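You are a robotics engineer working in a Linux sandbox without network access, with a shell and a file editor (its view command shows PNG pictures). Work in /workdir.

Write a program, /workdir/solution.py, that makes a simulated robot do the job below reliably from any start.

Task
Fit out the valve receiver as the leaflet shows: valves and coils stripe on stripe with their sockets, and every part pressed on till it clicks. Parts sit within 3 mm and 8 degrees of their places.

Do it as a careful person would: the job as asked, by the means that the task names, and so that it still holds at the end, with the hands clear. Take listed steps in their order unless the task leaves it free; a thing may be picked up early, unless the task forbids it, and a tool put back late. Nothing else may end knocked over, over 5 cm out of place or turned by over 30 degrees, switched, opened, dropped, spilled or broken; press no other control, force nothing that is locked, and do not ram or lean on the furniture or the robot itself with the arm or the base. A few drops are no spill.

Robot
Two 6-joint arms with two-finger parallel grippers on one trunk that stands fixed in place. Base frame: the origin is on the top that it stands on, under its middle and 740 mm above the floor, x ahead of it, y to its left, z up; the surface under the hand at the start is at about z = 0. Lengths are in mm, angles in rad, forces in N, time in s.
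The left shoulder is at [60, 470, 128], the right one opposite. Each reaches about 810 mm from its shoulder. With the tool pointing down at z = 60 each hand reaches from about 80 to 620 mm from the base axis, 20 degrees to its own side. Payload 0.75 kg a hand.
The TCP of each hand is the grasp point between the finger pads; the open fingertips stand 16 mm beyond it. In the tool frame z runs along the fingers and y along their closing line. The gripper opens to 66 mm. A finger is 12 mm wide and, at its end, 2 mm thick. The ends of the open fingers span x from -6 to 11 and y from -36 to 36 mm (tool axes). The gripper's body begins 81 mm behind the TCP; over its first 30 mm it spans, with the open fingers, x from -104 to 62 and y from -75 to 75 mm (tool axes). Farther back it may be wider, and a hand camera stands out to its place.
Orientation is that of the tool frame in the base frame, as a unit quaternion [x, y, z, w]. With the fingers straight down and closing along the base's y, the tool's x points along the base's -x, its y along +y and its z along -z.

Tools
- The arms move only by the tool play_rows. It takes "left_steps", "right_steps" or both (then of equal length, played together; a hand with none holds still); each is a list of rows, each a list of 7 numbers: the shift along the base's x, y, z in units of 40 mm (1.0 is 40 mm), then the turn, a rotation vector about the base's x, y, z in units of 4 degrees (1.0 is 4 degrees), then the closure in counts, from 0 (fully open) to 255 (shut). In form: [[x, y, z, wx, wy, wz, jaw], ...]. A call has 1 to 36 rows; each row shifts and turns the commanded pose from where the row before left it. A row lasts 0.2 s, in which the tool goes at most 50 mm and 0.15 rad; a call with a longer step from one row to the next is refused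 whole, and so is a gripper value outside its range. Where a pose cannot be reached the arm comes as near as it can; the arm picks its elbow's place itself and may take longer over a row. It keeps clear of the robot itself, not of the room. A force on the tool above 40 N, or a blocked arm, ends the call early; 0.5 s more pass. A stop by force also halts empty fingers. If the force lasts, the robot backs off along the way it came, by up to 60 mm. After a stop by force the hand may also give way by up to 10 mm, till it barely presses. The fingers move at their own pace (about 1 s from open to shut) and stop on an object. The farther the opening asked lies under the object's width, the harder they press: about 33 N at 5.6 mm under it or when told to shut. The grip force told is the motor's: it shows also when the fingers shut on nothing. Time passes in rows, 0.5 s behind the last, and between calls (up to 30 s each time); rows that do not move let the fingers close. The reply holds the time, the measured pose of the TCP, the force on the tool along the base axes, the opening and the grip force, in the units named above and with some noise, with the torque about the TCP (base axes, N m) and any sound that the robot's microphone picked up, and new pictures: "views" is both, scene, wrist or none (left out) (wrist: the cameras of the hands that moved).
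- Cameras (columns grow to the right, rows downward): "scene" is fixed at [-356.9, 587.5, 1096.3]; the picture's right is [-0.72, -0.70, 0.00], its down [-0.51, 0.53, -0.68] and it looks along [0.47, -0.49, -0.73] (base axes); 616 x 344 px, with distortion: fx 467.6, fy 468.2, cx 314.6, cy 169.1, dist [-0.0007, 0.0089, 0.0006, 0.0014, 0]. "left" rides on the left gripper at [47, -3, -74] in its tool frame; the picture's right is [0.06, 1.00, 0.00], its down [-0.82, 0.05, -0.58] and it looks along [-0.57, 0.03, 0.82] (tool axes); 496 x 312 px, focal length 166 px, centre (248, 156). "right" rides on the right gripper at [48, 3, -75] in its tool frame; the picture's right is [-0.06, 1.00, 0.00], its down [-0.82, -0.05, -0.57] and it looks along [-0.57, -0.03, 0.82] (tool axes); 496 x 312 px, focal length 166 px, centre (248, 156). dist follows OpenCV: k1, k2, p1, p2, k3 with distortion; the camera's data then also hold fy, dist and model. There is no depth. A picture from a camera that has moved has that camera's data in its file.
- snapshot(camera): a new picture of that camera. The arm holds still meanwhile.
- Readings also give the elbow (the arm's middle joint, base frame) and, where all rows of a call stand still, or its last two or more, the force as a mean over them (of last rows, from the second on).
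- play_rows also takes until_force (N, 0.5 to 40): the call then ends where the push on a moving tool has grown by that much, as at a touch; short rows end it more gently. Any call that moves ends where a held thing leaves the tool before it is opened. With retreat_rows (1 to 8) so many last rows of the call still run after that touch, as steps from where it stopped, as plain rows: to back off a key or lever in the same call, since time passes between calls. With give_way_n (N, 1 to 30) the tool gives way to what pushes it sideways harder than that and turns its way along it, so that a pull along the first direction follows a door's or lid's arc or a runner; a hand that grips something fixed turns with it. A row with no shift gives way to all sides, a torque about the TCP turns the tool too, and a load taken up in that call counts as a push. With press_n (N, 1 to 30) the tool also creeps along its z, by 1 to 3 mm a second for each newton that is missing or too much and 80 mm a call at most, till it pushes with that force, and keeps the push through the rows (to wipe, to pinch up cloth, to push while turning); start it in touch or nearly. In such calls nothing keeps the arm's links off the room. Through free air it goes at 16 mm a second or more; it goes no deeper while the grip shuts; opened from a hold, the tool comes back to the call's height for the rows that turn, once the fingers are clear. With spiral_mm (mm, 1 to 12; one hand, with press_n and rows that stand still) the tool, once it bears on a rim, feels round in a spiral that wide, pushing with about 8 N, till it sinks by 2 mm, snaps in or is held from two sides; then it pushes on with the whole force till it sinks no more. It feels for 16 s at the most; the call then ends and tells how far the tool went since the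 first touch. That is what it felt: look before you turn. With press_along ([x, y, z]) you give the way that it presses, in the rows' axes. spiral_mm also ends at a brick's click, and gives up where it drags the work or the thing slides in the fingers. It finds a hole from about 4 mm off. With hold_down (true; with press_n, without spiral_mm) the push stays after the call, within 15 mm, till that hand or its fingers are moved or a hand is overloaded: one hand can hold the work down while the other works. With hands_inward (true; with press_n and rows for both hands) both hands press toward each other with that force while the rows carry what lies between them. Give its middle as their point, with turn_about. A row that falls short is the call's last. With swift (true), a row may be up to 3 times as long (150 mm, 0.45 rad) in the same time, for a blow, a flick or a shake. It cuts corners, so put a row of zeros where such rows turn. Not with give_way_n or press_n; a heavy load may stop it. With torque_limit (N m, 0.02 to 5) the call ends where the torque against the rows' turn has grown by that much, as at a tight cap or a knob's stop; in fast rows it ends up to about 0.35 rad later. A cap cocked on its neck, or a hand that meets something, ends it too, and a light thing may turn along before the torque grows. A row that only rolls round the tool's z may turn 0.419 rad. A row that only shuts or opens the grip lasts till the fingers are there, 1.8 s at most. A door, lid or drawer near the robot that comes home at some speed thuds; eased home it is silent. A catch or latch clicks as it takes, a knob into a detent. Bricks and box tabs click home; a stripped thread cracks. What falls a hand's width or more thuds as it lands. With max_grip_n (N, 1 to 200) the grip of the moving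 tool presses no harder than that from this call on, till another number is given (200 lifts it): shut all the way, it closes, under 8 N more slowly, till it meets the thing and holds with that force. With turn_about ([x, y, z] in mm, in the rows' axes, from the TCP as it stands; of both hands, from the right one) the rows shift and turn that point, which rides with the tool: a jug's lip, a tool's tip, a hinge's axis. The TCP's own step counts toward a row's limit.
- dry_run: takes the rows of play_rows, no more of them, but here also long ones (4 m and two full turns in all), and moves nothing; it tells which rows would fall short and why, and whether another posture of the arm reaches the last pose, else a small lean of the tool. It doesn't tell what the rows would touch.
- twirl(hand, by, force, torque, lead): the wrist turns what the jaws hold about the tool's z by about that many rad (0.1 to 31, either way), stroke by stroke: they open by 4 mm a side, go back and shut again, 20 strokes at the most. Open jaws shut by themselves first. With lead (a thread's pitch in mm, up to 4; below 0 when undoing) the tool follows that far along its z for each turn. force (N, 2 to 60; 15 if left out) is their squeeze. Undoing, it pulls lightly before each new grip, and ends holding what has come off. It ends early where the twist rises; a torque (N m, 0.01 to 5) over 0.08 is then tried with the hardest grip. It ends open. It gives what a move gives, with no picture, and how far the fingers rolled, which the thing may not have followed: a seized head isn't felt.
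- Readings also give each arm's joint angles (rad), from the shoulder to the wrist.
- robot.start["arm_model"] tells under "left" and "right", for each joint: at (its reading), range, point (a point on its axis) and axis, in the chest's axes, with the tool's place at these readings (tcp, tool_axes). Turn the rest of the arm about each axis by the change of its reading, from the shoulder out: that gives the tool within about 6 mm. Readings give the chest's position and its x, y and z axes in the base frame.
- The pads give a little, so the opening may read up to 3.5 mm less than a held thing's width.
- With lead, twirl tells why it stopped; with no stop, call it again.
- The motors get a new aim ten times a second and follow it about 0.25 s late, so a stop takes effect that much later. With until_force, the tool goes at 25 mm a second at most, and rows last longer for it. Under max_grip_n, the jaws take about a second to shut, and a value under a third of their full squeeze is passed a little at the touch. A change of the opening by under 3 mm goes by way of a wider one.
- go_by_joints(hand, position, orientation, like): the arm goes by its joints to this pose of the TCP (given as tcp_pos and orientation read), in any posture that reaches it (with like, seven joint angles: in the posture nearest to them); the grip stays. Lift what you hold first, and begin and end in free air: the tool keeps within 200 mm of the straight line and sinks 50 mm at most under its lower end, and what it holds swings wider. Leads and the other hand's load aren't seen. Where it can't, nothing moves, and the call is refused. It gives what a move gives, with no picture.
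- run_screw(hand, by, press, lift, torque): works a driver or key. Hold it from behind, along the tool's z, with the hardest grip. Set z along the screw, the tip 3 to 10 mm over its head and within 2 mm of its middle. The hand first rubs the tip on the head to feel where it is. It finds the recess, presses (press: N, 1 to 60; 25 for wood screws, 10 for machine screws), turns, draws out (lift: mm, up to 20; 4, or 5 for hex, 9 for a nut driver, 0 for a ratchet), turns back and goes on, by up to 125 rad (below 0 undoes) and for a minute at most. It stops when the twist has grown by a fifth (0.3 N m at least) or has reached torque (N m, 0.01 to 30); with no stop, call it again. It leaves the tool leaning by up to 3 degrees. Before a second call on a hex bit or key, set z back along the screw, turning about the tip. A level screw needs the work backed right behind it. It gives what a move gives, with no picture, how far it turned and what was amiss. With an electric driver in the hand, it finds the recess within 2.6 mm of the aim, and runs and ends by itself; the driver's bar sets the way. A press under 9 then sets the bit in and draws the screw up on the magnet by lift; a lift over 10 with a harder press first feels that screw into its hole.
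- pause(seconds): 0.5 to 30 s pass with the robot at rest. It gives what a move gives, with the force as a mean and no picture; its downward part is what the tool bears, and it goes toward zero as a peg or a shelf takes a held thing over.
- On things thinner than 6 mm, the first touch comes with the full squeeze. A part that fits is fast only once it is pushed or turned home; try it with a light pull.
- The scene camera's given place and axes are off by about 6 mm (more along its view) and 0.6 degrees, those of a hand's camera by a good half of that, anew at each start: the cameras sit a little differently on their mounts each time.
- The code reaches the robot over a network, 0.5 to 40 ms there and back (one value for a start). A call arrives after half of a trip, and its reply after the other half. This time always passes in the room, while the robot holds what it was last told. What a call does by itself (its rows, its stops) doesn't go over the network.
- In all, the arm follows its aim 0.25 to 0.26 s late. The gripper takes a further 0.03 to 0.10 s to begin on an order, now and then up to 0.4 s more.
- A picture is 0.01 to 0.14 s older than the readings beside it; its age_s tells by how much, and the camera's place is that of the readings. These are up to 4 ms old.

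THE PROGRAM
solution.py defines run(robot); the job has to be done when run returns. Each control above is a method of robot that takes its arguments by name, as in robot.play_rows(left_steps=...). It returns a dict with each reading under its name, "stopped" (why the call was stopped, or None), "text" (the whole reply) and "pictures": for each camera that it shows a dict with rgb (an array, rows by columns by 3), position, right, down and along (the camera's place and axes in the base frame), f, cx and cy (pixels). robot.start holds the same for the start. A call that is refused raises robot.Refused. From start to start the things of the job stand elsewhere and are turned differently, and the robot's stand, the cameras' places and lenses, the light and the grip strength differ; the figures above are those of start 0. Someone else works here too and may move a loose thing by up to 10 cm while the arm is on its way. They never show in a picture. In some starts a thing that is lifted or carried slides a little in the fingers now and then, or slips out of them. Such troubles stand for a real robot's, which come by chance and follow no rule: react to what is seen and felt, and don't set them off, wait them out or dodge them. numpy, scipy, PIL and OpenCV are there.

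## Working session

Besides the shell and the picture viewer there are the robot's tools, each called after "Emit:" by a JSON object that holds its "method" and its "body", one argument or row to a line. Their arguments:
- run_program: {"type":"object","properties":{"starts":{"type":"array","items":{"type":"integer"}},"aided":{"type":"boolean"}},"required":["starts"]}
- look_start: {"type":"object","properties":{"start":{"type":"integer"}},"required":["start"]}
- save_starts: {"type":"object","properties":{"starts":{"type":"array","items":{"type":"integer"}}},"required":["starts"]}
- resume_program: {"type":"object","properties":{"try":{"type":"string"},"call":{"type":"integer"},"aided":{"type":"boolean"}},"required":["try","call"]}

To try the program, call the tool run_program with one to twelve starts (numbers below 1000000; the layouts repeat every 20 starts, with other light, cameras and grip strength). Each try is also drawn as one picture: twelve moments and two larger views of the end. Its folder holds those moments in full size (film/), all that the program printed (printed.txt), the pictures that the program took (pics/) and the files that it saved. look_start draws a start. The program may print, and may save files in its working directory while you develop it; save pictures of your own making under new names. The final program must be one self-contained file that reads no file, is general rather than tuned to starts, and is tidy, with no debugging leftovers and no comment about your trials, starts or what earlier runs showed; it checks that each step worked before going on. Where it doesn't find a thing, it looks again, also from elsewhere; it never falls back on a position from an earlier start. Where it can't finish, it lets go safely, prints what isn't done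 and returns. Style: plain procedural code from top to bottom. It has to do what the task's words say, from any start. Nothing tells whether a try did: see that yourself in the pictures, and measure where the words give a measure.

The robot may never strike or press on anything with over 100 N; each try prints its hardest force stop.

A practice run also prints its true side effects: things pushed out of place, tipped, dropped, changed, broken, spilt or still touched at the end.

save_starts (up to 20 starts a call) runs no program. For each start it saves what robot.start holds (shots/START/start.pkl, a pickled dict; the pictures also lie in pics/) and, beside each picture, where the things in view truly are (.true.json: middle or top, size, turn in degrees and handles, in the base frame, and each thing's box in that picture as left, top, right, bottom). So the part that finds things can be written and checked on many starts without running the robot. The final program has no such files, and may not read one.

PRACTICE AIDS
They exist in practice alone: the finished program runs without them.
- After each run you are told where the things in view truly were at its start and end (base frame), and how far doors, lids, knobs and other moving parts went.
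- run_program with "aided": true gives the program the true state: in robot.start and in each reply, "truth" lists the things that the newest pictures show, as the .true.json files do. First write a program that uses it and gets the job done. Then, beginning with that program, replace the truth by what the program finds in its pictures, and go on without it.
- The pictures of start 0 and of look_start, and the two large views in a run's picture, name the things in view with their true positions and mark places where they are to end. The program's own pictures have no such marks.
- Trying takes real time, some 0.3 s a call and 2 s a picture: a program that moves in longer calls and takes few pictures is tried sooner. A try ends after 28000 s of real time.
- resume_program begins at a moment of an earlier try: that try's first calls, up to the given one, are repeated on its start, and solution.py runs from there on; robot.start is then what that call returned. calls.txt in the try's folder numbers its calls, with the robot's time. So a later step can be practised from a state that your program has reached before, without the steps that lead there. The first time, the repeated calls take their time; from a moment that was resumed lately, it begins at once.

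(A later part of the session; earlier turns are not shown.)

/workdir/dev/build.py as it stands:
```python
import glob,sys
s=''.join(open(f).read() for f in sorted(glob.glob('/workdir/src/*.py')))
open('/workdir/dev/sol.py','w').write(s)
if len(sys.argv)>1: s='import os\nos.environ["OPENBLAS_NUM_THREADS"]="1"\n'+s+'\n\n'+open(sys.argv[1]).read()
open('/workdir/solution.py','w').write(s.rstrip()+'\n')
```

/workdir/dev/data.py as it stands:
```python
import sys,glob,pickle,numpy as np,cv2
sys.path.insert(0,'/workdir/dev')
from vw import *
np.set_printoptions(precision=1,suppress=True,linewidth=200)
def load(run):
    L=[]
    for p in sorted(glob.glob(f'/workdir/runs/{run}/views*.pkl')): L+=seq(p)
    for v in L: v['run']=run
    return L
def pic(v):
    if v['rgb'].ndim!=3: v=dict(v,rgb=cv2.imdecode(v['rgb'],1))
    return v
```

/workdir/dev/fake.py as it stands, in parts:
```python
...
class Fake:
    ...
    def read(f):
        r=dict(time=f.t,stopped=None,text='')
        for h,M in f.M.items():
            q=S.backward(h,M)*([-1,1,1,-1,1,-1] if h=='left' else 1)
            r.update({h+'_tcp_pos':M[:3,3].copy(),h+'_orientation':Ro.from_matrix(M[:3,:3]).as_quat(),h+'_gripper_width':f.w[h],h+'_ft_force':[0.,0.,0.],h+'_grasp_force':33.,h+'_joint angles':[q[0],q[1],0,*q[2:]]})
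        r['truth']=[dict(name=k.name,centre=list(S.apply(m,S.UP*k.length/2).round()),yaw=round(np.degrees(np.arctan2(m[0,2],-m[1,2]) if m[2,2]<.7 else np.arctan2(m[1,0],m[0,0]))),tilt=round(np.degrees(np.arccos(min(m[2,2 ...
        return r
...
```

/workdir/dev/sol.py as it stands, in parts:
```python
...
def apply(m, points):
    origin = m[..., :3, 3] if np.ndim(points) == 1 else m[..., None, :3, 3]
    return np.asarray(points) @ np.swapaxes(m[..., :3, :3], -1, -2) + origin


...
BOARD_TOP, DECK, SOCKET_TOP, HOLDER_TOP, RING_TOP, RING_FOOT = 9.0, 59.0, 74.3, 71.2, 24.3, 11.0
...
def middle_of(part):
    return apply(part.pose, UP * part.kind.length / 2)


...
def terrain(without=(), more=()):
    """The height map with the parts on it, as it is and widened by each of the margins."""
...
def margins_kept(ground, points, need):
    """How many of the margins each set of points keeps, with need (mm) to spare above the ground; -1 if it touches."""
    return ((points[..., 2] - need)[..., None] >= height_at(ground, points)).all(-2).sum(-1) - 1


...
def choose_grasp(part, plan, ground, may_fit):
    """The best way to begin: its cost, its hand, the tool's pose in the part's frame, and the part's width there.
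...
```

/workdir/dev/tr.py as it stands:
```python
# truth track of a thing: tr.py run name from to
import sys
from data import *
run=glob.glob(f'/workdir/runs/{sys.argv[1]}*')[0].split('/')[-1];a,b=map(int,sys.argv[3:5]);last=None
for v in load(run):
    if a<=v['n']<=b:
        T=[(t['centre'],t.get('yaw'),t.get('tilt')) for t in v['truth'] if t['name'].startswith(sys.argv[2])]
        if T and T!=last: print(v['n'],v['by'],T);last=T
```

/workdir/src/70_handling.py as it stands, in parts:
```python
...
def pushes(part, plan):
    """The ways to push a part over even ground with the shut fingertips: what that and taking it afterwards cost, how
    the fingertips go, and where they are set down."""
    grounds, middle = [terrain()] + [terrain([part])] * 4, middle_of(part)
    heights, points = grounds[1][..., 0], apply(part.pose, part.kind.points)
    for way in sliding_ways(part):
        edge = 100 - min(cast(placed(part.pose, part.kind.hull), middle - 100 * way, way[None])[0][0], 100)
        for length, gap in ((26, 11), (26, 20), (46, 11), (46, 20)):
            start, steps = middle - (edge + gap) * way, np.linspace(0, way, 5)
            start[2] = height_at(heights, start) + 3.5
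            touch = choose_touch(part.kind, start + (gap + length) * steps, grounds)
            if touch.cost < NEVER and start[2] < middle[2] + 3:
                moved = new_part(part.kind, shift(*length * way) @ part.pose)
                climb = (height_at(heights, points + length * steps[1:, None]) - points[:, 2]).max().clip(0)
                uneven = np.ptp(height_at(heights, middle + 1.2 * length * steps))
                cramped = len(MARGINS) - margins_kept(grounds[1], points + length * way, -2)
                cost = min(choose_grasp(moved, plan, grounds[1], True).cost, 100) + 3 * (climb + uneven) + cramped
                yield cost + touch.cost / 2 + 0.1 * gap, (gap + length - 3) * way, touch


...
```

Emit:
{"method": "run_program", "body": {
  "starts": [702,705,712,714],
  "aided": true
}}

```text
start 702: the program ran to its end; ended at 301 s after 122 calls; force stops 0; side effects: none; picture: runs/044_start702/film.png
truly, at the start (base frame, mm): small valve middle [305.0, 188.0, 24.0], turned 70.0 degrees; small valve middle [227.0, 119.0, 24.0], turned 104.0 degrees; tall valve middle [512.0, -55.0, 30.0], turned 97.0 degrees; black metal valve middle [176.0, -136.0, 42.0], turned -115.0 degrees; red coil middle [236.0, -180.0, 24.0], turned -88.0 degrees; green coil middle [419.0, -403.0, 16.0], turned 15.0 degrees; blue crystal middle [247.0, -80.0, 14.0], turned -47.0 degrees; yellow crystal middle [535.0, -301.0, 20.0], turned 95.0 degrees; screening can middle [472.0, 191.0, 56.0], turned -90.0 degrees; fluted knob middle [230.0, 54.0, 20.0], turned 0.0 degrees; screening can middle [406.0, 127.0, 56.0], turned 66.0 degrees; fluted knob middle [197.0, 221.0, 15.0], turned 13.0 degrees; receiver chassis middle [374.0,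 -64.0, 65.0], turned -90.0 degrees; blue work board middle [374.0, -64.0, 13.0], turned -90.0 degrees; orange t-shirt middle [278.0, 398.0, 51.0], its own corners (two of the hem, then the upper outer ends) [[279.0, 484.0, 1.0], [250.0, 446.0, 2.0], [187.0, 320.0, 1.0], [208.0, 464.0, 1.0]], the middle of its top edge [241.0, 344.0, 77.0], 11% lying open; receiver leaflet middle [656.0, -56.0, 133.0], turned -89.0 degrees
truly, at the end (base frame, mm): small valve middle [283.0, 198.0, 24.0], turned 70.0 degrees; small valve middle [227.0, 119.0, 24.0], turned 104.0 degrees; tall valve middle [512.0, -55.0, 30.0], turned 97.0 degrees; black metal valve middle [176.0, -136.0, 42.0], turned -115.0 degrees; red coil middle [236.0, -180.0, 24.0], turned -88.0 degrees; green coil middle [425.0, -428.0, 16.0], turned 17.0 degrees; blue crystal middle [234.0, -57.0, 14.0], turned -49.0 degrees; yellow crystal middle [535.0, -301.0, 20.0], turned 95.0 degrees; screening can middle [472.0, 191.0, 56.0], turned -90.0 degrees; fluted knob middle [216.0, 32.0, 20.0], turned 2.0 degrees; screening can middle [388.0, 134.0, 60.0], turned 77.0 degrees; fluted knob middle [197.0, 221.0, 15.0], turned 14.0 degrees; orange t-shirt middle [278.0, 398.0, 51.0], its own corners (two of the hem, then the upper outer ends) [[279.0, 484.0, 1.0], [250.0, 446.0, 2.0], [187.0, 320.0, 1.0], [208.0, 464.0, 1.0]], the middle of its top edge [241.0, 344.0, 77.0], 11% lying open; green t-shirt middle [329.0, -518.0, 42.0], its own corners (two of the hem, then the upper outer ends) [[292.0, -397.0, 2.0], [195.0, -551.0, 11.0], [265.0, -576.0, 11.0], [342.0, -465.0, 1.0]], the middle of its top edge [277.0, -623.0, 8.0], 12% lying open; grey caddy middle [319.0, 688.0, 21.0], turned -90.0 degrees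; folded blue t-shirt middle [583.0, 387.0, 29.0], turned -89.0 degrees
Not fitted: small valve, small valve, screening can, screening can, red coil, green coil, tall valve, black metal valve, yellow crystal, blue crystal, fluted knob, fluted knob
real 380 cpu 103 calls 122 views 46 seated 0

start 705: the program ran to its end; ended at 379 s after 130 calls; force stops 0; side effects: none; picture: runs/044_start705/film.png
truly, at the start (base frame, mm): small valve middle [255.0, 199.0, 24.0], turned -117.0 degrees; small valve middle [517.0, 62.0, 24.0], turned 95.0 degrees; tall valve middle [318.0, -303.0, 29.0], turned -12.0 degrees; black metal valve middle [184.0, -230.0, 42.0], turned 125.0 degrees; red coil middle [197.0, -54.0, 40.0], turned -178.0 degrees; green coil middle [522.0, -207.0, 24.0], turned -116.0 degrees; blue crystal middle [555.0, -398.0, 5.0], turned -9.0 degrees; yellow crystal middle [180.0, -150.0, 5.0], turned -90.0 degrees; screening can middle [434.0, 186.0, 56.0], turned 57.0 degrees; fluted knob middle [359.0, 280.0, 11.0], turned 86.0 degrees; screening can middle [163.0, 176.0, 47.0], turned 143.0 degrees; fluted knob middle [525.0, 171.0, 20.0], turned -112.0 degrees; receiver chassis middle [374.0, -64.0, 65.0], turned -90.0 degrees; blue work board middle [374.0, -64.0, 13.0], turned -90.0 degrees; orange t-shirt middle [278.0, 398.0, 51.0], its own corners (two of the hem, then the upper outer ends) [[279.0, 484.0, 1.0], [250.0, 446.0, 2.0], [187.0, 320.0, 1.0], [208.0, 464.0, 1.0]], the middle of its top edge [241.0, 344.0, 77.0], 11% lying open; receiver leaflet middle [659.0, -64.0, 133.0], turned -90.0 degrees
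truly, at the end (base frame, mm): small valve middle [255.0, 199.0, 24.0], turned -117.0 degrees; small valve middle [517.0, 62.0, 24.0], turned 95.0 degrees; tall valve middle [311.0, -335.0, 29.0], turned -10.0 degrees; black metal valve middle [184.0, -230.0, 42.0], turned 125.0 degrees; red coil middle [197.0, -54.0, 40.0], turned -178.0 degrees; green coil middle [522.0, -207.0, 25.0], turned -116.0 degrees; blue crystal middle [513.0, -388.0, 5.0], turned -28.0 degrees; yellow crystal middle [180.0, -150.0, 5.0], turned -90.0 degrees; screening can middle [434.0, 186.0, 56.0], turned 57.0 degrees; fluted knob middle [383.0, 296.0, 11.0], turned 89.0 degrees; screening can middle [163.0, 176.0, 47.0], turned 143.0 degrees; fluted knob middle [525.0, 171.0, 20.0], turned -112.0 degrees; orange t-shirt middle [278.0, 398.0, 51.0], its own corners (two of the hem, then the upper outer ends) [[279.0, 484.0, 1.0], [250.0, 446.0, 2.0], [187.0, 320.0, 1.0], [208.0, 464.0, 1.0]], the middle of its top edge [241.0, 344.0, 77.0], 11% lying open; green t-shirt middle [328.0, -518.0, 42.0], its own corners (two of the hem, then the upper outer ends) [[292.0, -397.0, 2.0], [195.0, -551.0, 11.0], [265.0, -576.0, 11.0], [342.0, -465.0, 1.0]], the middle of its top edge [277.0, -623.0, 8.0], 12% lying open; folded blue t-shirt middle [583.0, 387.0, 29.0], turned -89.0 degrees; grey caddy middle [319.0, 688.0, 21.0], turned -90.0 degrees
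Not fitted: small valve, small valve, screening can, screening can, red coil, green coil, tall valve, black metal valve, yellow crystal, blue crystal, fluted knob, fluted knob
real 460 cpu 145 calls 130 views 49 seated 0

start 712: the program ran to its end; ended at 400 s after 154 calls; force stops 0; side effects: none; picture: runs/044_start712/film.png
truly, at the start (base frame, mm): small valve middle [146.0, 45.0, 15.0], turned -10.0 degrees; small valve middle [549.0, -85.0, 15.0], turned 2.0 degrees; tall valve middle [445.0, -369.0, 22.0], turned 75.0 degrees; black metal valve middle [550.0, -325.0, 42.0], turned 2.0 degrees; red coil middle [245.0, -71.0, 25.0], turned 34.0 degrees; green coil middle [177.0, -59.0, 40.0], turned 121.0 degrees; blue crystal middle [192.0, -304.0, 5.0], turned -10.0 degrees; yellow crystal middle [378.0, -388.0, 5.0], turned -179.0 degrees; screening can middle [557.0, 189.0, 47.0], turned -99.0 degrees; fluted knob middle [241.0, 219.0, 20.0], turned 30.0 degrees; screening can middle [488.0, 152.0, 56.0], turned 35.0 degrees; fluted knob middle [315.0, 122.0, 20.0], turned 150.0 degrees; receiver chassis middle [374.0, -64.0, 65.0], turned -90.0 degrees; blue work board middle [374.0, -64.0, 13.0], turned -90.0 degrees; green t-shirt middle [328.0, -518.0, 42.0], its own corners (two of the hem, then the upper outer ends) [[292.0, -397.0, 2.0], [195.0, -551.0, 11.0], [265.0, -576.0, 11.0], [342.0, -465.0, 1.0]], the middle of its top edge [277.0, -623.0, 8.0], 12% lying open; receiver leaflet middle [659.0, -64.0, 133.0], turned -90.0 degrees
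truly, at the end (base frame, mm): small valve middle [146.0, 45.0, 15.0], turned -10.0 degrees; small valve middle [549.0, -85.0, 15.0], turned 2.0 degrees; tall valve middle [483.0, -386.0, 20.0], turned 63.0 degrees; black metal valve middle [550.0, -325.0, 42.0], turned 2.0 degrees; red coil middle [253.0, -94.0, 25.0], turned 26.0 degrees; green coil middle [177.0, -59.0, 40.0], turned 121.0 degrees; blue crystal middle [170.0, -343.0, 5.0], turned -14.0 degrees; yellow crystal middle [418.0, -407.0, 5.0], turned 170.0 degrees; screening can middle [557.0, 189.0, 47.0], turned -99.0 degrees; fluted knob middle [241.0, 219.0, 20.0], turned 30.0 degrees; screening can middle [488.0, 152.0, 56.0], turned 35.0 degrees; fluted knob middle [272.0, 146.0, 20.0], turned 139.0 degrees; orange t-shirt middle [278.0, 398.0, 51.0], its own corners (two of the hem, then the upper outer ends) [[279.0, 484.0, 1.0], [250.0, 446.0, 2.0], [187.0, 320.0, 1.0], [208.0, 464.0, 1.0]], the middle of its top edge [241.0, 344.0, 77.0], 11% lying open; green t-shirt middle [328.0, -518.0, 42.0], its own corners (two of the hem, then the upper outer ends) [[292.0, -397.0, 2.0], [195.0, -551.0, 11.0], [265.0, -576.0, 11.0], [342.0, -465.0, 1.0]], the middle of its top edge [277.0, -623.0, 8.0], 12% lying open; grey caddy middle [319.0, 688.0, 21.0], turned -90.0 degrees; folded blue t-shirt middle [583.0, 387.0, 29.0], turned -89.0 degrees
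Not fitted: small valve, small valve, screening can, screening can, red coil, green coil, tall valve, black metal valve, yellow crystal, blue crystal, fluted knob, fluted knob
real 467 cpu 151 calls 154 views 56 seated 0

start 714: the program ran to its end; ended at 392 s after 152 calls; force stops 0; side effects: none; picture: runs/044_start714/film.png
truly, at the start (base frame, mm): small valve middle [141.0, 119.0, 15.0], turned -3.0 degrees; small valve middle [272.0, 179.0, 24.0], turned -149.0 degrees; tall valve middle [281.0, -282.0, 31.0], turned 95.0 degrees; black metal valve middle [207.0, -219.0, 22.0], turned -89.0 degrees; red coil middle [374.0, -334.0, 51.0], turned 150.0 degrees; green coil middle [227.0, -87.0, 24.0], turned 62.0 degrees; blue crystal middle [448.0, -388.0, 5.0], turned 103.0 degrees; yellow crystal middle [528.0, -294.0, 14.0], turned 127.0 degrees; screening can middle [522.0, 198.0, 56.0], turned -18.0 degrees; fluted knob middle [519.0, -38.0, 20.0], turned 180.0 degrees; screening can middle [449.0, 145.0, 56.0], turned -137.0 degrees; fluted knob middle [116.0, -18.0, 11.0], turned -63.0 degrees; receiver chassis middle [374.0, -64.0, 65.0], turned -90.0 degrees; blue work board middle [374.0, -64.0, 13.0], turned -90.0 degrees; green t-shirt middle [328.0, -518.0, 42.0], its own corners (two of the hem, then the upper outer ends) [[292.0, -397.0, 2.0], [195.0, -551.0, 11.0], [265.0, -576.0, 11.0], [342.0, -465.0, 1.0]], the middle of its top edge [277.0, -623.0, 8.0], 12% lying open; receiver leaflet middle [666.0, -62.0, 133.0], turned -90.0 degrees
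truly, at the end (base frame, mm): small valve middle [141.0, 119.0, 15.0], turned -3.0 degrees; small valve middle [258.0, 201.0, 24.0], turned -150.0 degrees; tall valve middle [281.0, -282.0, 31.0], turned 95.0 degrees; black metal valve middle [207.0, -219.0, 22.0], turned -89.0 degrees; red coil middle [374.0, -334.0, 51.0], turned 150.0 degrees; green coil middle [228.0, -89.0, 25.0], turned 54.0 degrees; blue crystal middle [481.0, -409.0, 5.0], turned 120.0 degrees; yellow crystal middle [545.0, -314.0, 10.0], turned 157.0 degrees; screening can middle [522.0, 198.0, 56.0], turned -18.0 degrees; fluted knob middle [492.0, -110.0, 20.0], turned 166.0 degrees; screening can middle [449.0, 145.0, 56.0], turned -137.0 degrees; fluted knob middle [116.0, -18.0, 11.0], turned -63.0 degrees; orange t-shirt middle [278.0, 398.0, 51.0], its own corners (two of the hem, then the upper outer ends) [[279.0, 484.0, 1.0], [250.0, 446.0, 2.0], [187.0, 320.0, 1.0], [208.0, 464.0, 1.0]], the middle of its top edge [241.0, 344.0, 77.0], 11% lying open; green t-shirt middle [328.0, -518.0, 42.0], its own corners (two of the hem, then the upper outer ends) [[292.0, -397.0, 2.0], [195.0, -551.0, 11.0], [265.0, -576.0, 11.0], [342.0, -465.0, 1.0]], the middle of its top edge [277.0, -623.0, 8.0], 12% lying open; folded blue t-shirt middle [583.0, 387.0, 29.0], turned -89.0 degrees; folded blue t-shirt middle [588.0, 393.0, 10.0], turned -91.0 degrees
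Not fitted: small valve, small valve, screening can, screening can, red coil, green coil, tall valve, black metal valve, yellow crystal, blue crystal, fluted knob, fluted knob
real 464 cpu 134 calls 152 views 54 seated 0
```

```bash
cd /workdir/dev; python3 tr.py 044_start702 "screening can" 0 130 2>&1 | head -30; grep -n "PUSH\|drag" ../runs/044_start702/printed.txt | cut -c1-200 | head -20; for r in 702 705 712 714; do grep -h "lower" ../runs/044_start$r/printed.txt | tail -8 | cut -c1-120; done
```

```text
3 look/meet_receiver [([472.0, 191.0, 56.0], -90.0, 0), ([406.0, 127.0, 56.0], 66.0, 0)]
95 look/look_over [([472.0, 191.0, 56.0], -90.0, 0), ([389.0, 134.0, 60.0], 75.0, 25)]
113 look/look_over [([472.0, 191.0, 56.0], -90.0, 0), ([388.0, 134.0, 60.0], 77.0, 26)]
```

```bash
cd /workdir/dev; python3 nv.py 044_start702 2>&1 | cut -c1-230 | head -90; cat tr.py
```

```text
 P49(0.92 0.92 0.91 0.88 0.87 0.84 0.77 0.76 0.82 0.71 0.79 0.71)
49 drag 1000.00 None None
49 drag 16.78 [10.9 -41.6 0.0] (387,-332,28 h90 l0 r0)ssll
57 LOST green coil [402.3 -396.7 15.1] P68(0.75)
68 drag 11.60 [-21.5 37.2 0.0] (241,-99,28 h180 l0 r0)sll
75 LOST blue crystal [232.7 -73.0 14.2] P86(0.75)
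86 drag 1000.00 None None
86 drag 35.98 [-40.5 14.3 0.0] (348,168,28 h-120 l0 r0)sll
93 LOST small valve [293.8 194.1 22.4] P104(0.93)
104 drag 4.75 [-21.5 -37.2 0.0] (237,86,28 h-59 l0 r0)ssl
111 LOST fluted knob [217.1 61.2 19.5] P122(0.85)
# truth track of a thing: tr.py run name from to
import sys
from data import *
run=glob.glob(f'/workdir/runs/{sys.argv[1]}*')[0].split('/')[-1];a,b=map(int,sys.argv[3:5]);last=None
for v in load(run):
    if a<=v['n']<=b:
        T=[(t['centre'],t.get('yaw'),t.get('tilt')) for t in v['truth'] if t['name'].startswith(sys.argv[2])]
        if T and T!=last: print(v['n'],v['by'],T);last=T
```

```bash
cd /workdir; cat > /tmp/e.py <<'EOF'
p = '/workdir/src/70_handling.py'
s = open(p).read()
def sub(a, b):
    global s
    assert s.count(a) == 1, (a, s.count(a))
    s = s.replace(a, b)
sub('''    grounds, middle = [terrain()] + [terrain([part])] * 4, middle_of(part)
    heights, points = grounds[1][..., 0], apply(part.pose, part.kind.points)
''', '''    ground, middle = terrain([part]), middle_of(part)
    heights, points = ground[..., 0], apply(part.pose, part.kind.points)
    grounds = [layers + 14 * (layers > SOCKET_TOP) for layers in [terrain()] + [ground] * 4]
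''')
sub('margins_kept(grounds[1], points + length * way, -2)', 'margins_kept(ground, points + length * way, -2)')
sub('choose_grasp(moved, plan, grounds[1], True)', 'choose_grasp(moved, plan, ground, True)')
sub('''    """The ways to push a part over even ground with the shut fingertips: what that and taking it afterwards cost, how
    the fingertips go, and where they are set down."""''', '''    """The ways to push a part over even ground with the shut fingertips, well clear of tall things: what that and
    taking it afterwards cost, how the fingertips go, and where they are set down."""''')
open(p, 'w').write(s)
EOF
python3 /tmp/e.py; cd dev; cat t_drag2.py | head -30; cd ..; python3 dev/build.py dev/dbg.py; cd dev; (timeout 400 python3 fake.py 1 2>&1 | tail -5 | cut -c1-200) & (cd /workdir/dev; timeout 400 python3 t_drag2.py 2>&1 | tail -20 | cut -c1-200); wait
```

```text
from rep import *
import time
w=full('039_start514',63);w.parts=[];gr=S.terrain();B=w.board@S.shift(-374,64,0);rng=np.random.default_rng(1)
S.note=lambda *a: print('   ',"%.0f"%a[1],a[2],desc(a[3]) if a[3] is not None else None) if a[0]=='drag' else 0
S.touch_down=lambda t:None
for name,stand in (('fluted knob',1),('blue crystal',0)):
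    kind=S.KINDS[name];part=S.new_part(kind,np.eye(4));plan=S.make_plan(part,S.seat_of(S.steps_for(part)[-1]),gr);n=0;tot=0
    while n<10:
        x,y,a=(491,35,0) if tot==0 else (rng.uniform(476,520),rng.uniform(-200,80),rng.uniform(0,360));tot+=1
        m=S.pose(S.rz(np.radians(a)),(x,y,9)) if stand else S.pose(S.rz(np.radians(a))@S.rx(np.pi/2),(x,y,9+kind.lying))@S.shift(0,0,-kind.length/2)
        part.pose=B@m;P=S.apply(part.pose,kind.points);part.pushed=0;part.trusted=True;w.parts=[part]
        if (S.height_at(gr,P)[:,1]>19).any(): continue
        c=S.choose_grasp(part,plan,gr,True).cost
        if c>70: n+=1;t=time.time();print(name,int(x),int(y),int(a),c);r=S.push_out(part,plan,70);print('   ',r,'%.1f s'%(time.time()-t))
    pass
    1000 None None
    False 1.5 s
blue crystal 480 -55 162 1001.1264209240354
    1000 None None
    False 1.3 s
blue crystal 498 -69 217 1001.1264209240354
    1000 None None
    False 1.3 s
blue crystal 482 -25 188 1001.1264209240354
    1000 None None
    False 1.5 s
blue crystal 483 -65 178 1001.1264209240354
    1000 None None
    False 1.7 s
blue crystal 482 -157 333 1001.1264209240354
    118 [ 0. 34.  0.] (460,-163,29 h150 l25 r0)
    False 4.3 s
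blue crystal 489 -121 337 1001.1264209240354
    1000 None None
    False 2.6 s
Every part is pressed home.
real 164 cpu 183 calls 498 views 112 seated 12
```

```bash
cd /workdir; python3 dev/final.py /workdir/solution.py 2>&1 | head; wc -l solution.py; grep -n "note(\|truth\|open(" solution.py | head; cp -r src bak/src_045; cp solution.py bak/solution_045.py
```

```text
unused local access_cost cost
2460 lines
2460 solution.py
```

Emit:
{"method": "run_program", "body": {
  "starts": [814,815,816,817,818,819,820,821]
}}

```text
start 814: the program ran to its end; ended at 889 s after 519 calls; force stops 0; side effects: none; picture: runs/045_start814/film.png
truly, at the start (base frame, mm): small valve middle [141.0, 119.0, 15.0], turned -3.0 degrees; small valve middle [272.0, 179.0, 24.0], turned -149.0 degrees; tall valve middle [281.0, -282.0, 31.0], turned 95.0 degrees; black metal valve middle [207.0, -219.0, 22.0], turned -89.0 degrees; red coil middle [374.0, -334.0, 51.0], turned 150.0 degrees; green coil middle [227.0, -87.0, 24.0], turned 62.0 degrees; blue crystal middle [448.0, -388.0, 5.0], turned 103.0 degrees; yellow crystal middle [528.0, -294.0, 14.0], turned 127.0 degrees; screening can middle [522.0, 198.0, 56.0], turned -18.0 degrees; fluted knob middle [519.0, -38.0, 20.0], turned 180.0 degrees; screening can middle [449.0, 145.0, 56.0], turned -137.0 degrees; fluted knob middle [116.0, -18.0, 11.0], turned -63.0 degrees; orange t-shirt middle [278.0, 398.0, 51.0], its own corners (two of the hem, then the upper outer ends) [[279.0, 484.0, 1.0], [250.0, 446.0, 2.0], [187.0, 320.0, 1.0], [207.0, 464.0, 1.0]], the middle of its top edge [241.0, 344.0, 77.0], 11% lying open; receiver chassis middle [374.0, -64.0, 65.0], turned -90.0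 degrees; blue work board middle [374.0, -64.0, 13.0], turned -90.0 degrees; grey caddy middle [319.0, 688.0, 21.0], turned -90.0 degrees
truly, at the end (base frame, mm): tall valve middle [372.0, -50.0, 117.0], turned -90.0 degrees; black metal valve middle [366.0, -120.0, 103.0], turned -91.0 degrees; red coil middle [432.0, -12.0, 101.0], turned -88.0 degrees; green coil middle [374.0, 20.0, 101.0], turned -89.0 degrees; blue crystal middle [312.0, -24.0, 81.0], turned -92.0 degrees; yellow crystal middle [312.0, -80.0, 81.0], turned 90.0 degrees; screening can middle [432.0, -76.0, 106.0], turned -37.0 degrees; fluted knob middle [316.0, -164.0, 76.0], turned 151.0 degrees; screening can middle [432.0, 52.0, 106.0], turned -110.0 degrees; fluted knob middle [316.0, 48.0, 76.0], turned 8.0 degrees; orange t-shirt middle [278.0, 398.0, 51.0], its own corners (two of the hem, then the upper outer ends) [[279.0, 484.0, 1.0], [250.0, 446.0, 2.0], [187.0, 320.0, 1.0], [207.0, 464.0, 1.0]], the middle of its top edge [241.0, 344.0, 77.0], 11% lying open; green t-shirt middle [329.0, -518.0, 42.0], its own corners (two of the hem, then the upper outer ends) [[293.0, -397.0, 2.0], [195.0, -551.0, 11.0], [265.0, -576.0, 11.0], [343.0, -464.0, 1.0]], the middle of its top edge [277.0, -623.0, 8.0], 12% lying open; grey caddy middle [319.0, 688.0, 21.0], turned -90.0 degrees; folded blue t-shirt middle [582.0, 387.0, 29.0], turned -89.0 degrees; folded blue t-shirt middle [588.0, 394.0, 10.0], turned -91.0 degrees; receiver chassis middle [374.0, -64.0, 65.0], turned -90.0 degrees
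Every part is pressed home.

start 815: the program ran to its end; ended at 1054 s after 586 calls; force stops 0; side effects: none; picture: runs/045_start815/film.png
truly, at the start (base frame, mm): small valve middle [467.0, 169.0, 24.0], turned 53.0 degrees; small valve middle [154.0, 129.0, 15.0], turned 91.0 degrees; tall valve middle [526.0, -373.0, 21.0], turned 128.0 degrees; black metal valve middle [509.0, -164.0, 24.0], turned -82.0 degrees; red coil middle [203.0, -10.0, 40.0], turned -50.0 degrees; green coil middle [320.0, -327.0, 24.0], turned 1.0 degrees; blue crystal middle [425.0, -293.0, 14.0], turned -117.0 degrees; yellow crystal middle [408.0, -326.0, 14.0], turned 79.0 degrees; screening can middle [301.0, 131.0, 56.0], turned 13.0 degrees; fluted knob middle [196.0, 229.0, 11.0], turned -4.0 degrees; screening can middle [503.0, 21.0, 56.0], turned 11.0 degrees; fluted knob middle [225.0, -182.0, 20.0], turned -106.0 degrees; receiver chassis middle [374.0, -64.0, 65.0], turned -90.0 degrees; blue work board middle [374.0, -64.0, 13.0], turned -90.0 degrees; orange t-shirt middle [278.0, 398.0, 51.0], its own corners (two of the hem, then the upper outer ends) [[279.0, 484.0, 1.0], [250.0, 446.0, 2.0], [187.0, 320.0, 1.0], [207.0, 464.0, 1.0]], the middle of its top edge [241.0, 344.0, 77.0], 11% lying open; receiver leaflet middle [659.0, -64.0, 133.0], turned -90.0 degrees
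truly, at the end (base frame, mm): tall valve middle [372.0, -50.0, 117.0], turned -89.0 degrees; black metal valve middle [366.0, -120.0, 103.0], turned -88.0 degrees; red coil middle [432.0, -12.0, 101.0], turned -91.0 degrees; green coil middle [374.0, 20.0, 101.0], turned -91.0 degrees; blue crystal middle [312.0, -24.0, 81.0], turned 91.0 degrees; yellow crystal middle [312.0, -80.0, 81.0], turned 91.0 degrees; screening can middle [432.0, 52.0, 106.0], turned 67.0 degrees; fluted knob middle [316.0, 48.0, 76.0], turned 133.0 degrees; screening can middle [432.0, -76.0, 106.0], turned -23.0 degrees; fluted knob middle [316.0, -164.0, 76.0], turned -166.0 degrees; orange t-shirt middle [278.0, 398.0, 51.0], its own corners (two of the hem, then the upper outer ends) [[279.0, 484.0, 1.0], [250.0, 446.0, 2.0], [187.0, 320.0, 1.0], [207.0, 464.0, 1.0]], the middle of its top edge [241.0, 344.0, 77.0], 11% lying open; green t-shirt middle [329.0, -518.0, 42.0], its own corners (two of the hem, then the upper outer ends) [[293.0, -397.0, 2.0], [195.0, -551.0, 11.0], [265.0, -576.0, 11.0], [343.0, -464.0, 1.0]], the middle of its top edge [277.0, -623.0, 8.0], 12% lying open; grey caddy middle [319.0, 688.0, 21.0], turned -90.0 degrees; folded blue t-shirt middle [582.0, 387.0, 29.0], turned -89.0 degrees; folded blue t-shirt middle [588.0, 394.0, 10.0], turned -91.0 degrees; receiver chassis middle [374.0, -64.0, 65.0], turned -90.0 degrees
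Every part is pressed home.

start 816: the program ran to its end; ended at 1177 s after 641 calls; force stops 0; side effects: none; picture: runs/045_start816/film.png
truly, at the start (base frame, mm): small valve middle [217.0, 14.0, 24.0], turned -165.0 degrees; small valve middle [451.0, 136.0, 24.0], turned -41.0 degrees; tall valve middle [447.0, -344.0, 30.0], turned -51.0 degrees; black metal valve middle [531.0, -292.0, 23.0], turned 66.0 degrees; red coil middle [438.0, -230.0, 29.0], turned -76.0 degrees; green coil middle [547.0, -368.0, 40.0], turned 63.0 degrees; blue crystal middle [180.0, -302.0, 5.0], turned -78.0 degrees; yellow crystal middle [194.0, -84.0, 5.0], turned 123.0 degrees; screening can middle [243.0, 259.0, 47.0], turned -93.0 degrees; fluted knob middle [247.0, 68.0, 20.0], turned -172.0 degrees; screening can middle [238.0, 144.0, 56.0], turned -112.0 degrees; fluted knob middle [176.0, 0.0, 11.0], turned -67.0 degrees; receiver chassis middle [374.0, -64.0, 65.0], turned -90.0 degrees; blue work board middle [374.0, -64.0, 13.0], turned -90.0 degrees; green t-shirt middle [328.0, -518.0, 42.0], its own corners (two of the hem, then the upper outer ends) [[292.0, -397.0, 2.0], [195.0, -551.0, 11.0], [265.0, -576.0, 11.0], [342.0, -465.0, 1.0]], the middle of its top edge [277.0, -623.0, 8.0], 12% lying open; receiver leaflet middle [663.0, -60.0, 133.0], turned -91.0 degrees
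truly, at the end (base frame, mm): tall valve middle [372.0, -50.0, 117.0], turned -89.0 degrees; black metal valve middle [366.0, -120.0, 103.0], turned -88.0 degrees; red coil middle [432.0, -12.0, 101.0], turned -89.0 degrees; green coil middle [374.0, 20.0, 101.0], turned -90.0 degrees; blue crystal middle [312.0, -24.0, 81.0], turned 90.0 degrees; yellow crystal middle [312.0, -80.0, 81.0], turned -91.0 degrees; screening can middle [432.0, -76.0, 106.0], turned -179.0 degrees; fluted knob middle [316.0, -164.0, 76.0], turned -173.0 degrees; screening can middle [432.0, 52.0, 106.0], turned -125.0 degrees; fluted knob middle [316.0, 48.0, 76.0], turned -83.0 degrees; orange t-shirt middle [278.0, 398.0, 51.0], its own corners (two of the hem, then the upper outer ends) [[279.0, 484.0, 1.0], [250.0, 446.0, 2.0], [187.0, 320.0, 1.0], [208.0, 464.0, 1.0]], the middle of its top edge [241.0, 344.0, 77.0], 11% lying open; green t-shirt middle [328.0, -518.0, 42.0], its own corners (two of the hem, then the upper outer ends) [[292.0, -397.0, 2.0], [195.0, -551.0, 11.0], [265.0, -576.0, 11.0], [342.0, -465.0, 1.0]], the middle of its top edge [277.0, -623.0, 8.0], 12% lying open; grey caddy middle [319.0, 688.0, 21.0], turned -90.0 degrees; folded blue t-shirt middle [583.0, 387.0, 29.0], turned -89.0 degrees; folded blue t-shirt middle [588.0, 393.0, 10.0], turned -91.0 degrees; receiver chassis middle [374.0, -64.0, 65.0], turned -90.0 degrees
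Every part is pressed home.

start 817: the program ran to its end; ended at 1519 s after 803 calls; force stops 0; side effects: none; picture: runs/045_start817/film.png
truly, at the start (base frame, mm): small valve middle [200.0, 285.0, 15.0], turned 109.0 degrees; small valve middle [451.0, 122.0, 24.0], turned 69.0 degrees; tall valve middle [304.0, -329.0, 30.0], turned -95.0 degrees; black metal valve middle [525.0, -161.0, 25.0], turned 85.0 degrees; red coil middle [229.0, -137.0, 25.0], turned 6.0 degrees; green coil middle [557.0, -364.0, 40.0], turned 149.0 degrees; blue crystal middle [215.0, -79.0, 14.0], turned 92.0 degrees; yellow crystal middle [193.0, -363.0, 5.0], turned -67.0 degrees; screening can middle [336.0, 272.0, 20.0], turned 0.0 degrees; fluted knob middle [514.0, 2.0, 20.0], turned -166.0 degrees; screening can middle [163.0, 3.0, 20.0], turned 78.0 degrees; fluted knob middle [504.0, 136.0, 20.0], turned 121.0 degrees; receiver chassis middle [374.0, -64.0, 65.0], turned -90.0 degrees; blue work board middle [374.0, -64.0, 13.0], turned -90.0 degrees; orange t-shirt middle [278.0, 398.0, 51.0], its own corners (two of the hem, then the upper outer ends) [[279.0, 484.0, 1.0], [250.0, 446.0, 2.0], [188.0, 321.0, 2.0], [208.0, 464.0, 1.0]], the middle of its top edge [241.0, 344.0, 77.0], 11% lying open; green t-shirt middle [328.0, -518.0, 42.0], its own corners (two of the hem, then the upper outer ends) [[292.0, -397.0, 2.0], [195.0, -551.0, 11.0], [265.0, -576.0, 11.0], [342.0, -465.0, 1.0]], the middle of its top edge [277.0, -623.0, 8.0], 12% lying open
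truly, at the end (base frame, mm): tall valve middle [372.0, -50.0, 117.0], turned -89.0 degrees; black metal valve middle [366.0, -120.0, 103.0], turned -89.0 degrees; red coil middle [432.0, -12.0, 101.0], turned -90.0 degrees; green coil middle [374.0, 20.0, 101.0], turned -88.0 degrees; blue crystal middle [312.0, -24.0, 81.0], turned 91.0 degrees; yellow crystal middle [312.0, -80.0, 81.0], turned 90.0 degrees; screening can middle [432.0, -76.0, 106.0], turned 8.0 degrees; fluted knob middle [316.0, -164.0, 76.0], turned 108.0 degrees; screening can middle [432.0, 52.0, 106.0], turned 78.0 degrees; fluted knob middle [316.0, 48.0, 76.0], turned 138.0 degrees; orange t-shirt middle [278.0, 398.0, 51.0], its own corners (two of the hem, then the upper outer ends) [[279.0, 484.0, 1.0], [250.0, 446.0, 2.0], [187.0, 321.0, 2.0], [208.0, 464.0, 1.0]], the middle of its top edge [241.0, 344.0, 76.0], 11% lying open; green t-shirt middle [328.0, -518.0, 42.0], its own corners (two of the hem, then the upper outer ends) [[292.0, -397.0, 2.0], [195.0, -551.0, 11.0], [265.0, -576.0, 11.0], [342.0, -465.0, 1.0]], the middle of its top edge [277.0, -623.0, 8.0], 12% lying open; grey caddy middle [319.0, 688.0, 21.0], turned -90.0 degrees; folded blue t-shirt middle [583.0, 387.0, 29.0], turned -89.0 degrees; folded blue t-shirt middle [588.0, 393.0, 10.0], turned -91.0 degrees; receiver chassis middle [374.0, -64.0, 65.0], turned -90.0 degrees
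Every part is pressed home.

start 818: the program ran to its end; ended at 1009 s after 561 calls; force stops 0; side effects: none; picture: runs/045_start818/film.png
truly, at the start (base frame, mm): small valve middle [231.0, -46.0, 24.0], turned -132.0 degrees; small valve middle [290.0, 247.0, 41.0], turned -40.0 degrees; tall valve middle [518.0, -258.0, 29.0], turned -150.0 degrees; black metal valve middle [315.0, -291.0, 24.0], turned 83.0 degrees; red coil middle [248.0, 43.0, 25.0], turned -178.0 degrees; green coil middle [517.0, -442.0, 16.0], turned -54.0 degrees; blue crystal middle [515.0, -13.0, 14.0], turned -49.0 degrees; yellow crystal middle [222.0, -292.0, 14.0], turned 35.0 degrees; screening can middle [401.0, 151.0, 56.0], turned 170.0 degrees; fluted knob middle [197.0, 103.0, 11.0], turned -108.0 degrees; screening can middle [500.0, 158.0, 56.0], turned -89.0 degrees; fluted knob middle [216.0, -103.0, 20.0], turned -152.0 degrees; receiver chassis middle [374.0, -64.0, 65.0], turned -90.0 degrees; blue work board middle [374.0, -64.0, 13.0], turned -90.0 degrees; orange t-shirt middle [278.0, 398.0, 51.0], its own corners (two of the hem, then the upper outer ends) [[279.0, 484.0, 1.0], [250.0, 446.0, 2.0], [187.0, 320.0, 1.0], [208.0, 464.0, 1.0]], the middle of its top edge [241.0, 344.0, 77.0], 11% lying open; green t-shirt middle [328.0, -518.0, 42.0], its own corners (two of the hem, then the upper outer ends) [[292.0, -397.0, 2.0], [195.0, -551.0, 11.0], [265.0, -576.0, 11.0], [342.0, -465.0, 1.0]], the middle of its top edge [277.0, -623.0, 8.0], 12% lying open
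truly, at the end (base frame, mm): tall valve middle [372.0, -50.0, 117.0], turned -89.0 degrees; black metal valve middle [366.0, -120.0, 103.0], turned -88.0 degrees; red coil middle [432.0, -12.0, 101.0], turned -88.0 degrees; green coil middle [374.0, 20.0, 101.0], turned -89.0 degrees; blue crystal middle [312.0, -24.0, 81.0], turned 91.0 degrees; yellow crystal middle [312.0, -80.0, 81.0], turned 91.0 degrees; screening can middle [432.0, 52.0, 106.0], turned -171.0 degrees; fluted knob middle [316.0, -164.0, 76.0], turned -117.0 degrees; screening can middle [432.0, -76.0, 106.0], turned -86.0 degrees; fluted knob middle [316.0, 48.0, 76.0], turned -151.0 degrees; orange t-shirt middle [278.0, 398.0, 51.0], its own corners (two of the hem, then the upper outer ends) [[279.0, 484.0, 1.0], [250.0, 446.0, 2.0], [187.0, 320.0, 1.0], [208.0, 464.0, 1.0]], the middle of its top edge [241.0, 344.0, 77.0], 11% lying open; green t-shirt middle [328.0, -518.0, 42.0], its own corners (two of the hem, then the upper outer ends) [[292.0, -397.0, 2.0], [195.0, -551.0, 11.0], [265.0, -576.0, 10.0], [342.0, -465.0, 1.0]], the middle of its top edge [277.0, -623.0, 8.0], 12% lying open; grey caddy middle [319.0, 688.0, 21.0], turned -90.0 degrees; folded blue t-shirt middle [583.0, 387.0, 29.0], turned -89.0 degrees; folded blue t-shirt middle [588.0, 393.0, 10.0], turned -91.0 degrees; receiver chassis middle [374.0, -64.0, 65.0], turned -90.0 degrees
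Every part is pressed home.

start 819: the program ran to its end; ended at 1124 s after 586 calls; force stops 0; side effects: none; picture: runs/045_start819/film.png
truly, at the start (base frame, mm): small valve middle [321.0, 279.0, 15.0], turned 1.0 degrees; small valve middle [202.0, 104.0, 41.0], turned -37.0 degrees; tall valve middle [506.0, -126.0, 30.0], turned 93.0 degrees; black metal valve middle [543.0, -372.0, 42.0], turned -159.0 degrees; red coil middle [179.0, -83.0, 40.0], turned -95.0 degrees; green coil middle [469.0, -281.0, 25.0], turned -89.0 degrees; blue crystal middle [210.0, -349.0, 13.0], turned -127.0 degrees; yellow crystal middle [221.0, -170.0, 14.0], turned -46.0 degrees; screening can middle [588.0, 202.0, 20.0], turned -88.0 degrees; fluted knob middle [145.0, 84.0, 11.0], turned 155.0 degrees; screening can middle [249.0, 46.0, 56.0], turned -179.0 degrees; fluted knob middle [515.0, -2.0, 20.0], turned 48.0 degrees; receiver chassis middle [374.0, -64.0, 65.0], turned -90.0 degrees; blue work board middle [374.0, -64.0, 13.0], turned -90.0 degrees; green t-shirt middle [328.0, -518.0, 42.0], its own corners (two of the hem, then the upper outer ends) [[292.0, -397.0, 2.0], [195.0, -551.0, 11.0], [265.0, -576.0, 11.0], [342.0, -465.0, 1.0]], the middle of its top edge [277.0, -623.0, 8.0], 12% lying open; receiver leaflet middle [655.0, -67.0, 133.0], turned -92.0 degrees
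truly, at the end (base frame, mm): tall valve middle [372.0, -50.0, 117.0], turned -88.0 degrees; black metal valve middle [366.0, -120.0, 103.0], turned -89.0 degrees; red coil middle [432.0, -12.0, 101.0], turned -89.0 degrees; green coil middle [374.0, 20.0, 101.0], turned -89.0 degrees; blue crystal middle [312.0, -24.0, 81.0], turned 87.0 degrees; yellow crystal middle [312.0, -80.0, 81.0], turned 91.0 degrees; screening can middle [432.0, -76.0, 106.0], turned -128.0 degrees; fluted knob middle [316.0, -164.0, 76.0], turned 50.0 degrees; screening can middle [432.0, 52.0, 106.0], turned 160.0 degrees; fluted knob middle [316.0, 48.0, 76.0], turned -58.0 degrees; orange t-shirt middle [278.0, 398.0, 51.0], its own corners (two of the hem, then the upper outer ends) [[279.0, 484.0, 1.0], [250.0, 446.0, 2.0], [187.0, 319.0, 1.0], [208.0, 464.0, 1.0]], the middle of its top edge [242.0, 344.0, 76.0], 12% lying open; green t-shirt middle [328.0, -518.0, 42.0], its own corners (two of the hem, then the upper outer ends) [[292.0, -397.0, 2.0], [195.0, -551.0, 11.0], [265.0, -576.0, 11.0], [342.0, -465.0, 1.0]], the middle of its top edge [277.0, -623.0, 8.0], 12% lying open; folded blue t-shirt middle [583.0, 387.0, 29.0], turned -89.0 degrees; receiver chassis middle [374.0, -64.0, 65.0], turned -90.0 degrees; folded blue t-shirt middle [588.0, 393.0, 10.0], turned -91.0 degrees; blue work board middle [374.0, -64.0, 13.0], turned -90.0 degrees
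Every part is pressed home.

start 820: the program ran to its end; ended at 1048 s after 558 calls; force stops 0; side effects: none; picture: runs/045_start820/film.png
truly, at the start (base frame, mm): small valve middle [541.0, 170.0, 21.0], turned -74.0 degrees; small valve middle [228.0, -11.0, 24.0], turned -87.0 degrees; tall valve middle [420.0, -370.0, 24.0], turned 71.0 degrees; black metal valve middle [176.0, -260.0, 42.0], turned 109.0 degrees; red coil middle [419.0, -252.0, 25.0], turned -32.0 degrees; green coil middle [514.0, -135.0, 24.0], turned 57.0 degrees; blue crystal middle [250.0, -278.0, 14.0], turned -48.0 degrees; yellow crystal middle [559.0, -398.0, 5.0], turned -17.0 degrees; screening can middle [292.0, 202.0, 56.0], turned 109.0 degrees; fluted knob middle [235.0, 78.0, 20.0], turned 1.0 degrees; screening can middle [162.0, 135.0, 20.0], turned 98.0 degrees; fluted knob middle [504.0, 44.0, 20.0], turned -80.0 degrees; receiver chassis middle [374.0, -64.0, 65.0], turned -90.0 degrees; blue work board middle [374.0, -64.0, 13.0], turned -90.0 degrees; green t-shirt middle [328.0, -518.0, 42.0], its own corners (two of the hem, then the upper outer ends) [[292.0, -397.0, 2.0], [195.0, -551.0, 11.0], [265.0, -576.0, 11.0], [342.0, -465.0, 1.0]], the middle of its top edge [277.0, -623.0, 8.0], 12% lying open; receiver leaflet middle [668.0, -28.0, 133.0], turned -90.0 degrees
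truly, at the end (base frame, mm): tall valve middle [372.0, -50.0, 117.0], turned -90.0 degrees; black metal valve middle [366.0, -120.0, 103.0], turned -88.0 degrees; red coil middle [432.0, -12.0, 101.0], turned -89.0 degrees; green coil middle [374.0, 20.0, 101.0], turned -89.0 degrees; blue crystal middle [312.0, -24.0, 81.0], turned 89.0 degrees; yellow crystal middle [312.0, -80.0, 81.0], turned -89.0 degrees; fluted knob middle [316.0, 48.0, 76.0], turned -14.0 degrees; screening can middle [432.0, -76.0, 106.0], turned -133.0 degrees; fluted knob middle [316.0, -164.0, 76.0], turned -21.0 degrees; orange t-shirt middle [278.0, 398.0, 51.0], its own corners (two of the hem, then the upper outer ends) [[279.0, 484.0, 1.0], [250.0, 446.0, 2.0], [187.0, 320.0, 1.0], [208.0, 464.0, 1.0]], the middle of its top edge [241.0, 344.0, 77.0], 11% lying open; green t-shirt middle [328.0, -518.0, 42.0], its own corners (two of the hem, then the upper outer ends) [[292.0, -397.0, 2.0], [195.0, -551.0, 11.0], [265.0, -576.0, 11.0], [342.0, -465.0, 1.0]], the middle of its top edge [277.0, -623.0, 8.0], 12% lying open; grey caddy middle [319.0, 688.0, 21.0], turned -90.0 degrees; folded blue t-shirt middle [583.0, 387.0, 29.0], turned -89.0 degrees; folded blue t-shirt middle [588.0, 393.0, 10.0], turned -91.0 degrees; receiver chassis middle [374.0, -64.0, 65.0], turned -90.0 degrees
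Every part is pressed home.

start 821: the program ran to its end; ended at 1020 s after 579 calls; force stops 0; side effects: none; picture: runs/045_start821/film.png
truly, at the start (base frame, mm): small valve middle [254.0, 83.0, 24.0], turned -163.0 degrees; small valve middle [282.0, 146.0, 24.0], turned -111.0 degrees; tall valve middle [419.0, -325.0, 29.0], turned 42.0 degrees; black metal valve middle [233.0, -112.0, 24.0], turned -130.0 degrees; red coil middle [474.0, -382.0, 40.0], turned -101.0 degrees; green coil middle [195.0, -249.0, 40.0], turned -41.0 degrees; blue crystal middle [504.0, -21.0, 14.0], turned -68.0 degrees; yellow crystal middle [182.0, -316.0, 5.0], turned -11.0 degrees; screening can middle [347.0, 158.0, 56.0], turned 175.0 degrees; fluted knob middle [151.0, -67.0, 11.0], turned -149.0 degrees; screening can middle [127.0, 180.0, 47.0], turned 157.0 degrees; fluted knob middle [501.0, 37.0, 20.0], turned 146.0 degrees; receiver chassis middle [374.0, -64.0, 65.0], turned -90.0 degrees; blue work board middle [374.0, -64.0, 13.0], turned -90.0 degrees; orange t-shirt middle [278.0, 398.0, 51.0], its own corners (two of the hem, then the upper outer ends) [[279.0, 484.0, 1.0], [250.0, 446.0, 2.0], [187.0, 320.0, 1.0], [208.0, 464.0, 1.0]], the middle of its top edge [241.0, 344.0, 77.0], 11% lying open; green t-shirt middle [328.0, -518.0, 42.0], its own corners (two of the hem, then the upper outer ends) [[292.0, -397.0, 2.0], [195.0, -551.0, 11.0], [265.0, -576.0, 11.0], [342.0, -465.0, 1.0]], the middle of its top edge [277.0, -623.0, 8.0], 12% lying open
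truly, at the end (base frame, mm): tall valve middle [372.0, -50.0, 117.0], turned -89.0 degrees; black metal valve middle [366.0, -120.0, 103.0], turned -90.0 degrees; red coil middle [432.0, -12.0, 101.0], turned -89.0 degrees; green coil middle [374.0, 20.0, 101.0], turned -89.0 degrees; blue crystal middle [312.0, -24.0, 81.0], turned 88.0 degrees; yellow crystal middle [312.0, -80.0, 81.0], turned -90.0 degrees; screening can middle [432.0, 52.0, 106.0], turned 145.0 degrees; fluted knob middle [316.0, 48.0, 76.0], turned -106.0 degrees; screening can middle [432.0, -76.0, 106.0], turned 113.0 degrees; fluted knob middle [316.0, -164.0, 76.0], turned 109.0 degrees; orange t-shirt middle [278.0, 398.0, 51.0], its own corners (two of the hem, then the upper outer ends) [[279.0, 484.0, 1.0], [250.0, 446.0, 2.0], [187.0, 320.0, 1.0], [208.0, 464.0, 1.0]], the middle of its top edge [241.0, 344.0, 77.0], 11% lying open; green t-shirt middle [329.0, -518.0, 42.0], its own corners (two of the hem, then the upper outer ends) [[292.0, -397.0, 2.0], [195.0, -551.0, 11.0], [265.0, -576.0, 11.0], [342.0, -465.0, 1.0]], the middle of its top edge [277.0, -623.0, 8.0], 12% lying open; grey caddy middle [319.0, 688.0, 21.0], turned -90.0 degrees; folded blue t-shirt middle [583.0, 387.0, 29.0], turned -89.0 degrees; folded blue t-shirt middle [588.0, 393.0, 10.0], turned -91.0 degrees; receiver chassis middle [374.0, -64.0, 65.0], turned -90.0 degrees
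Every part is pressed home.
```

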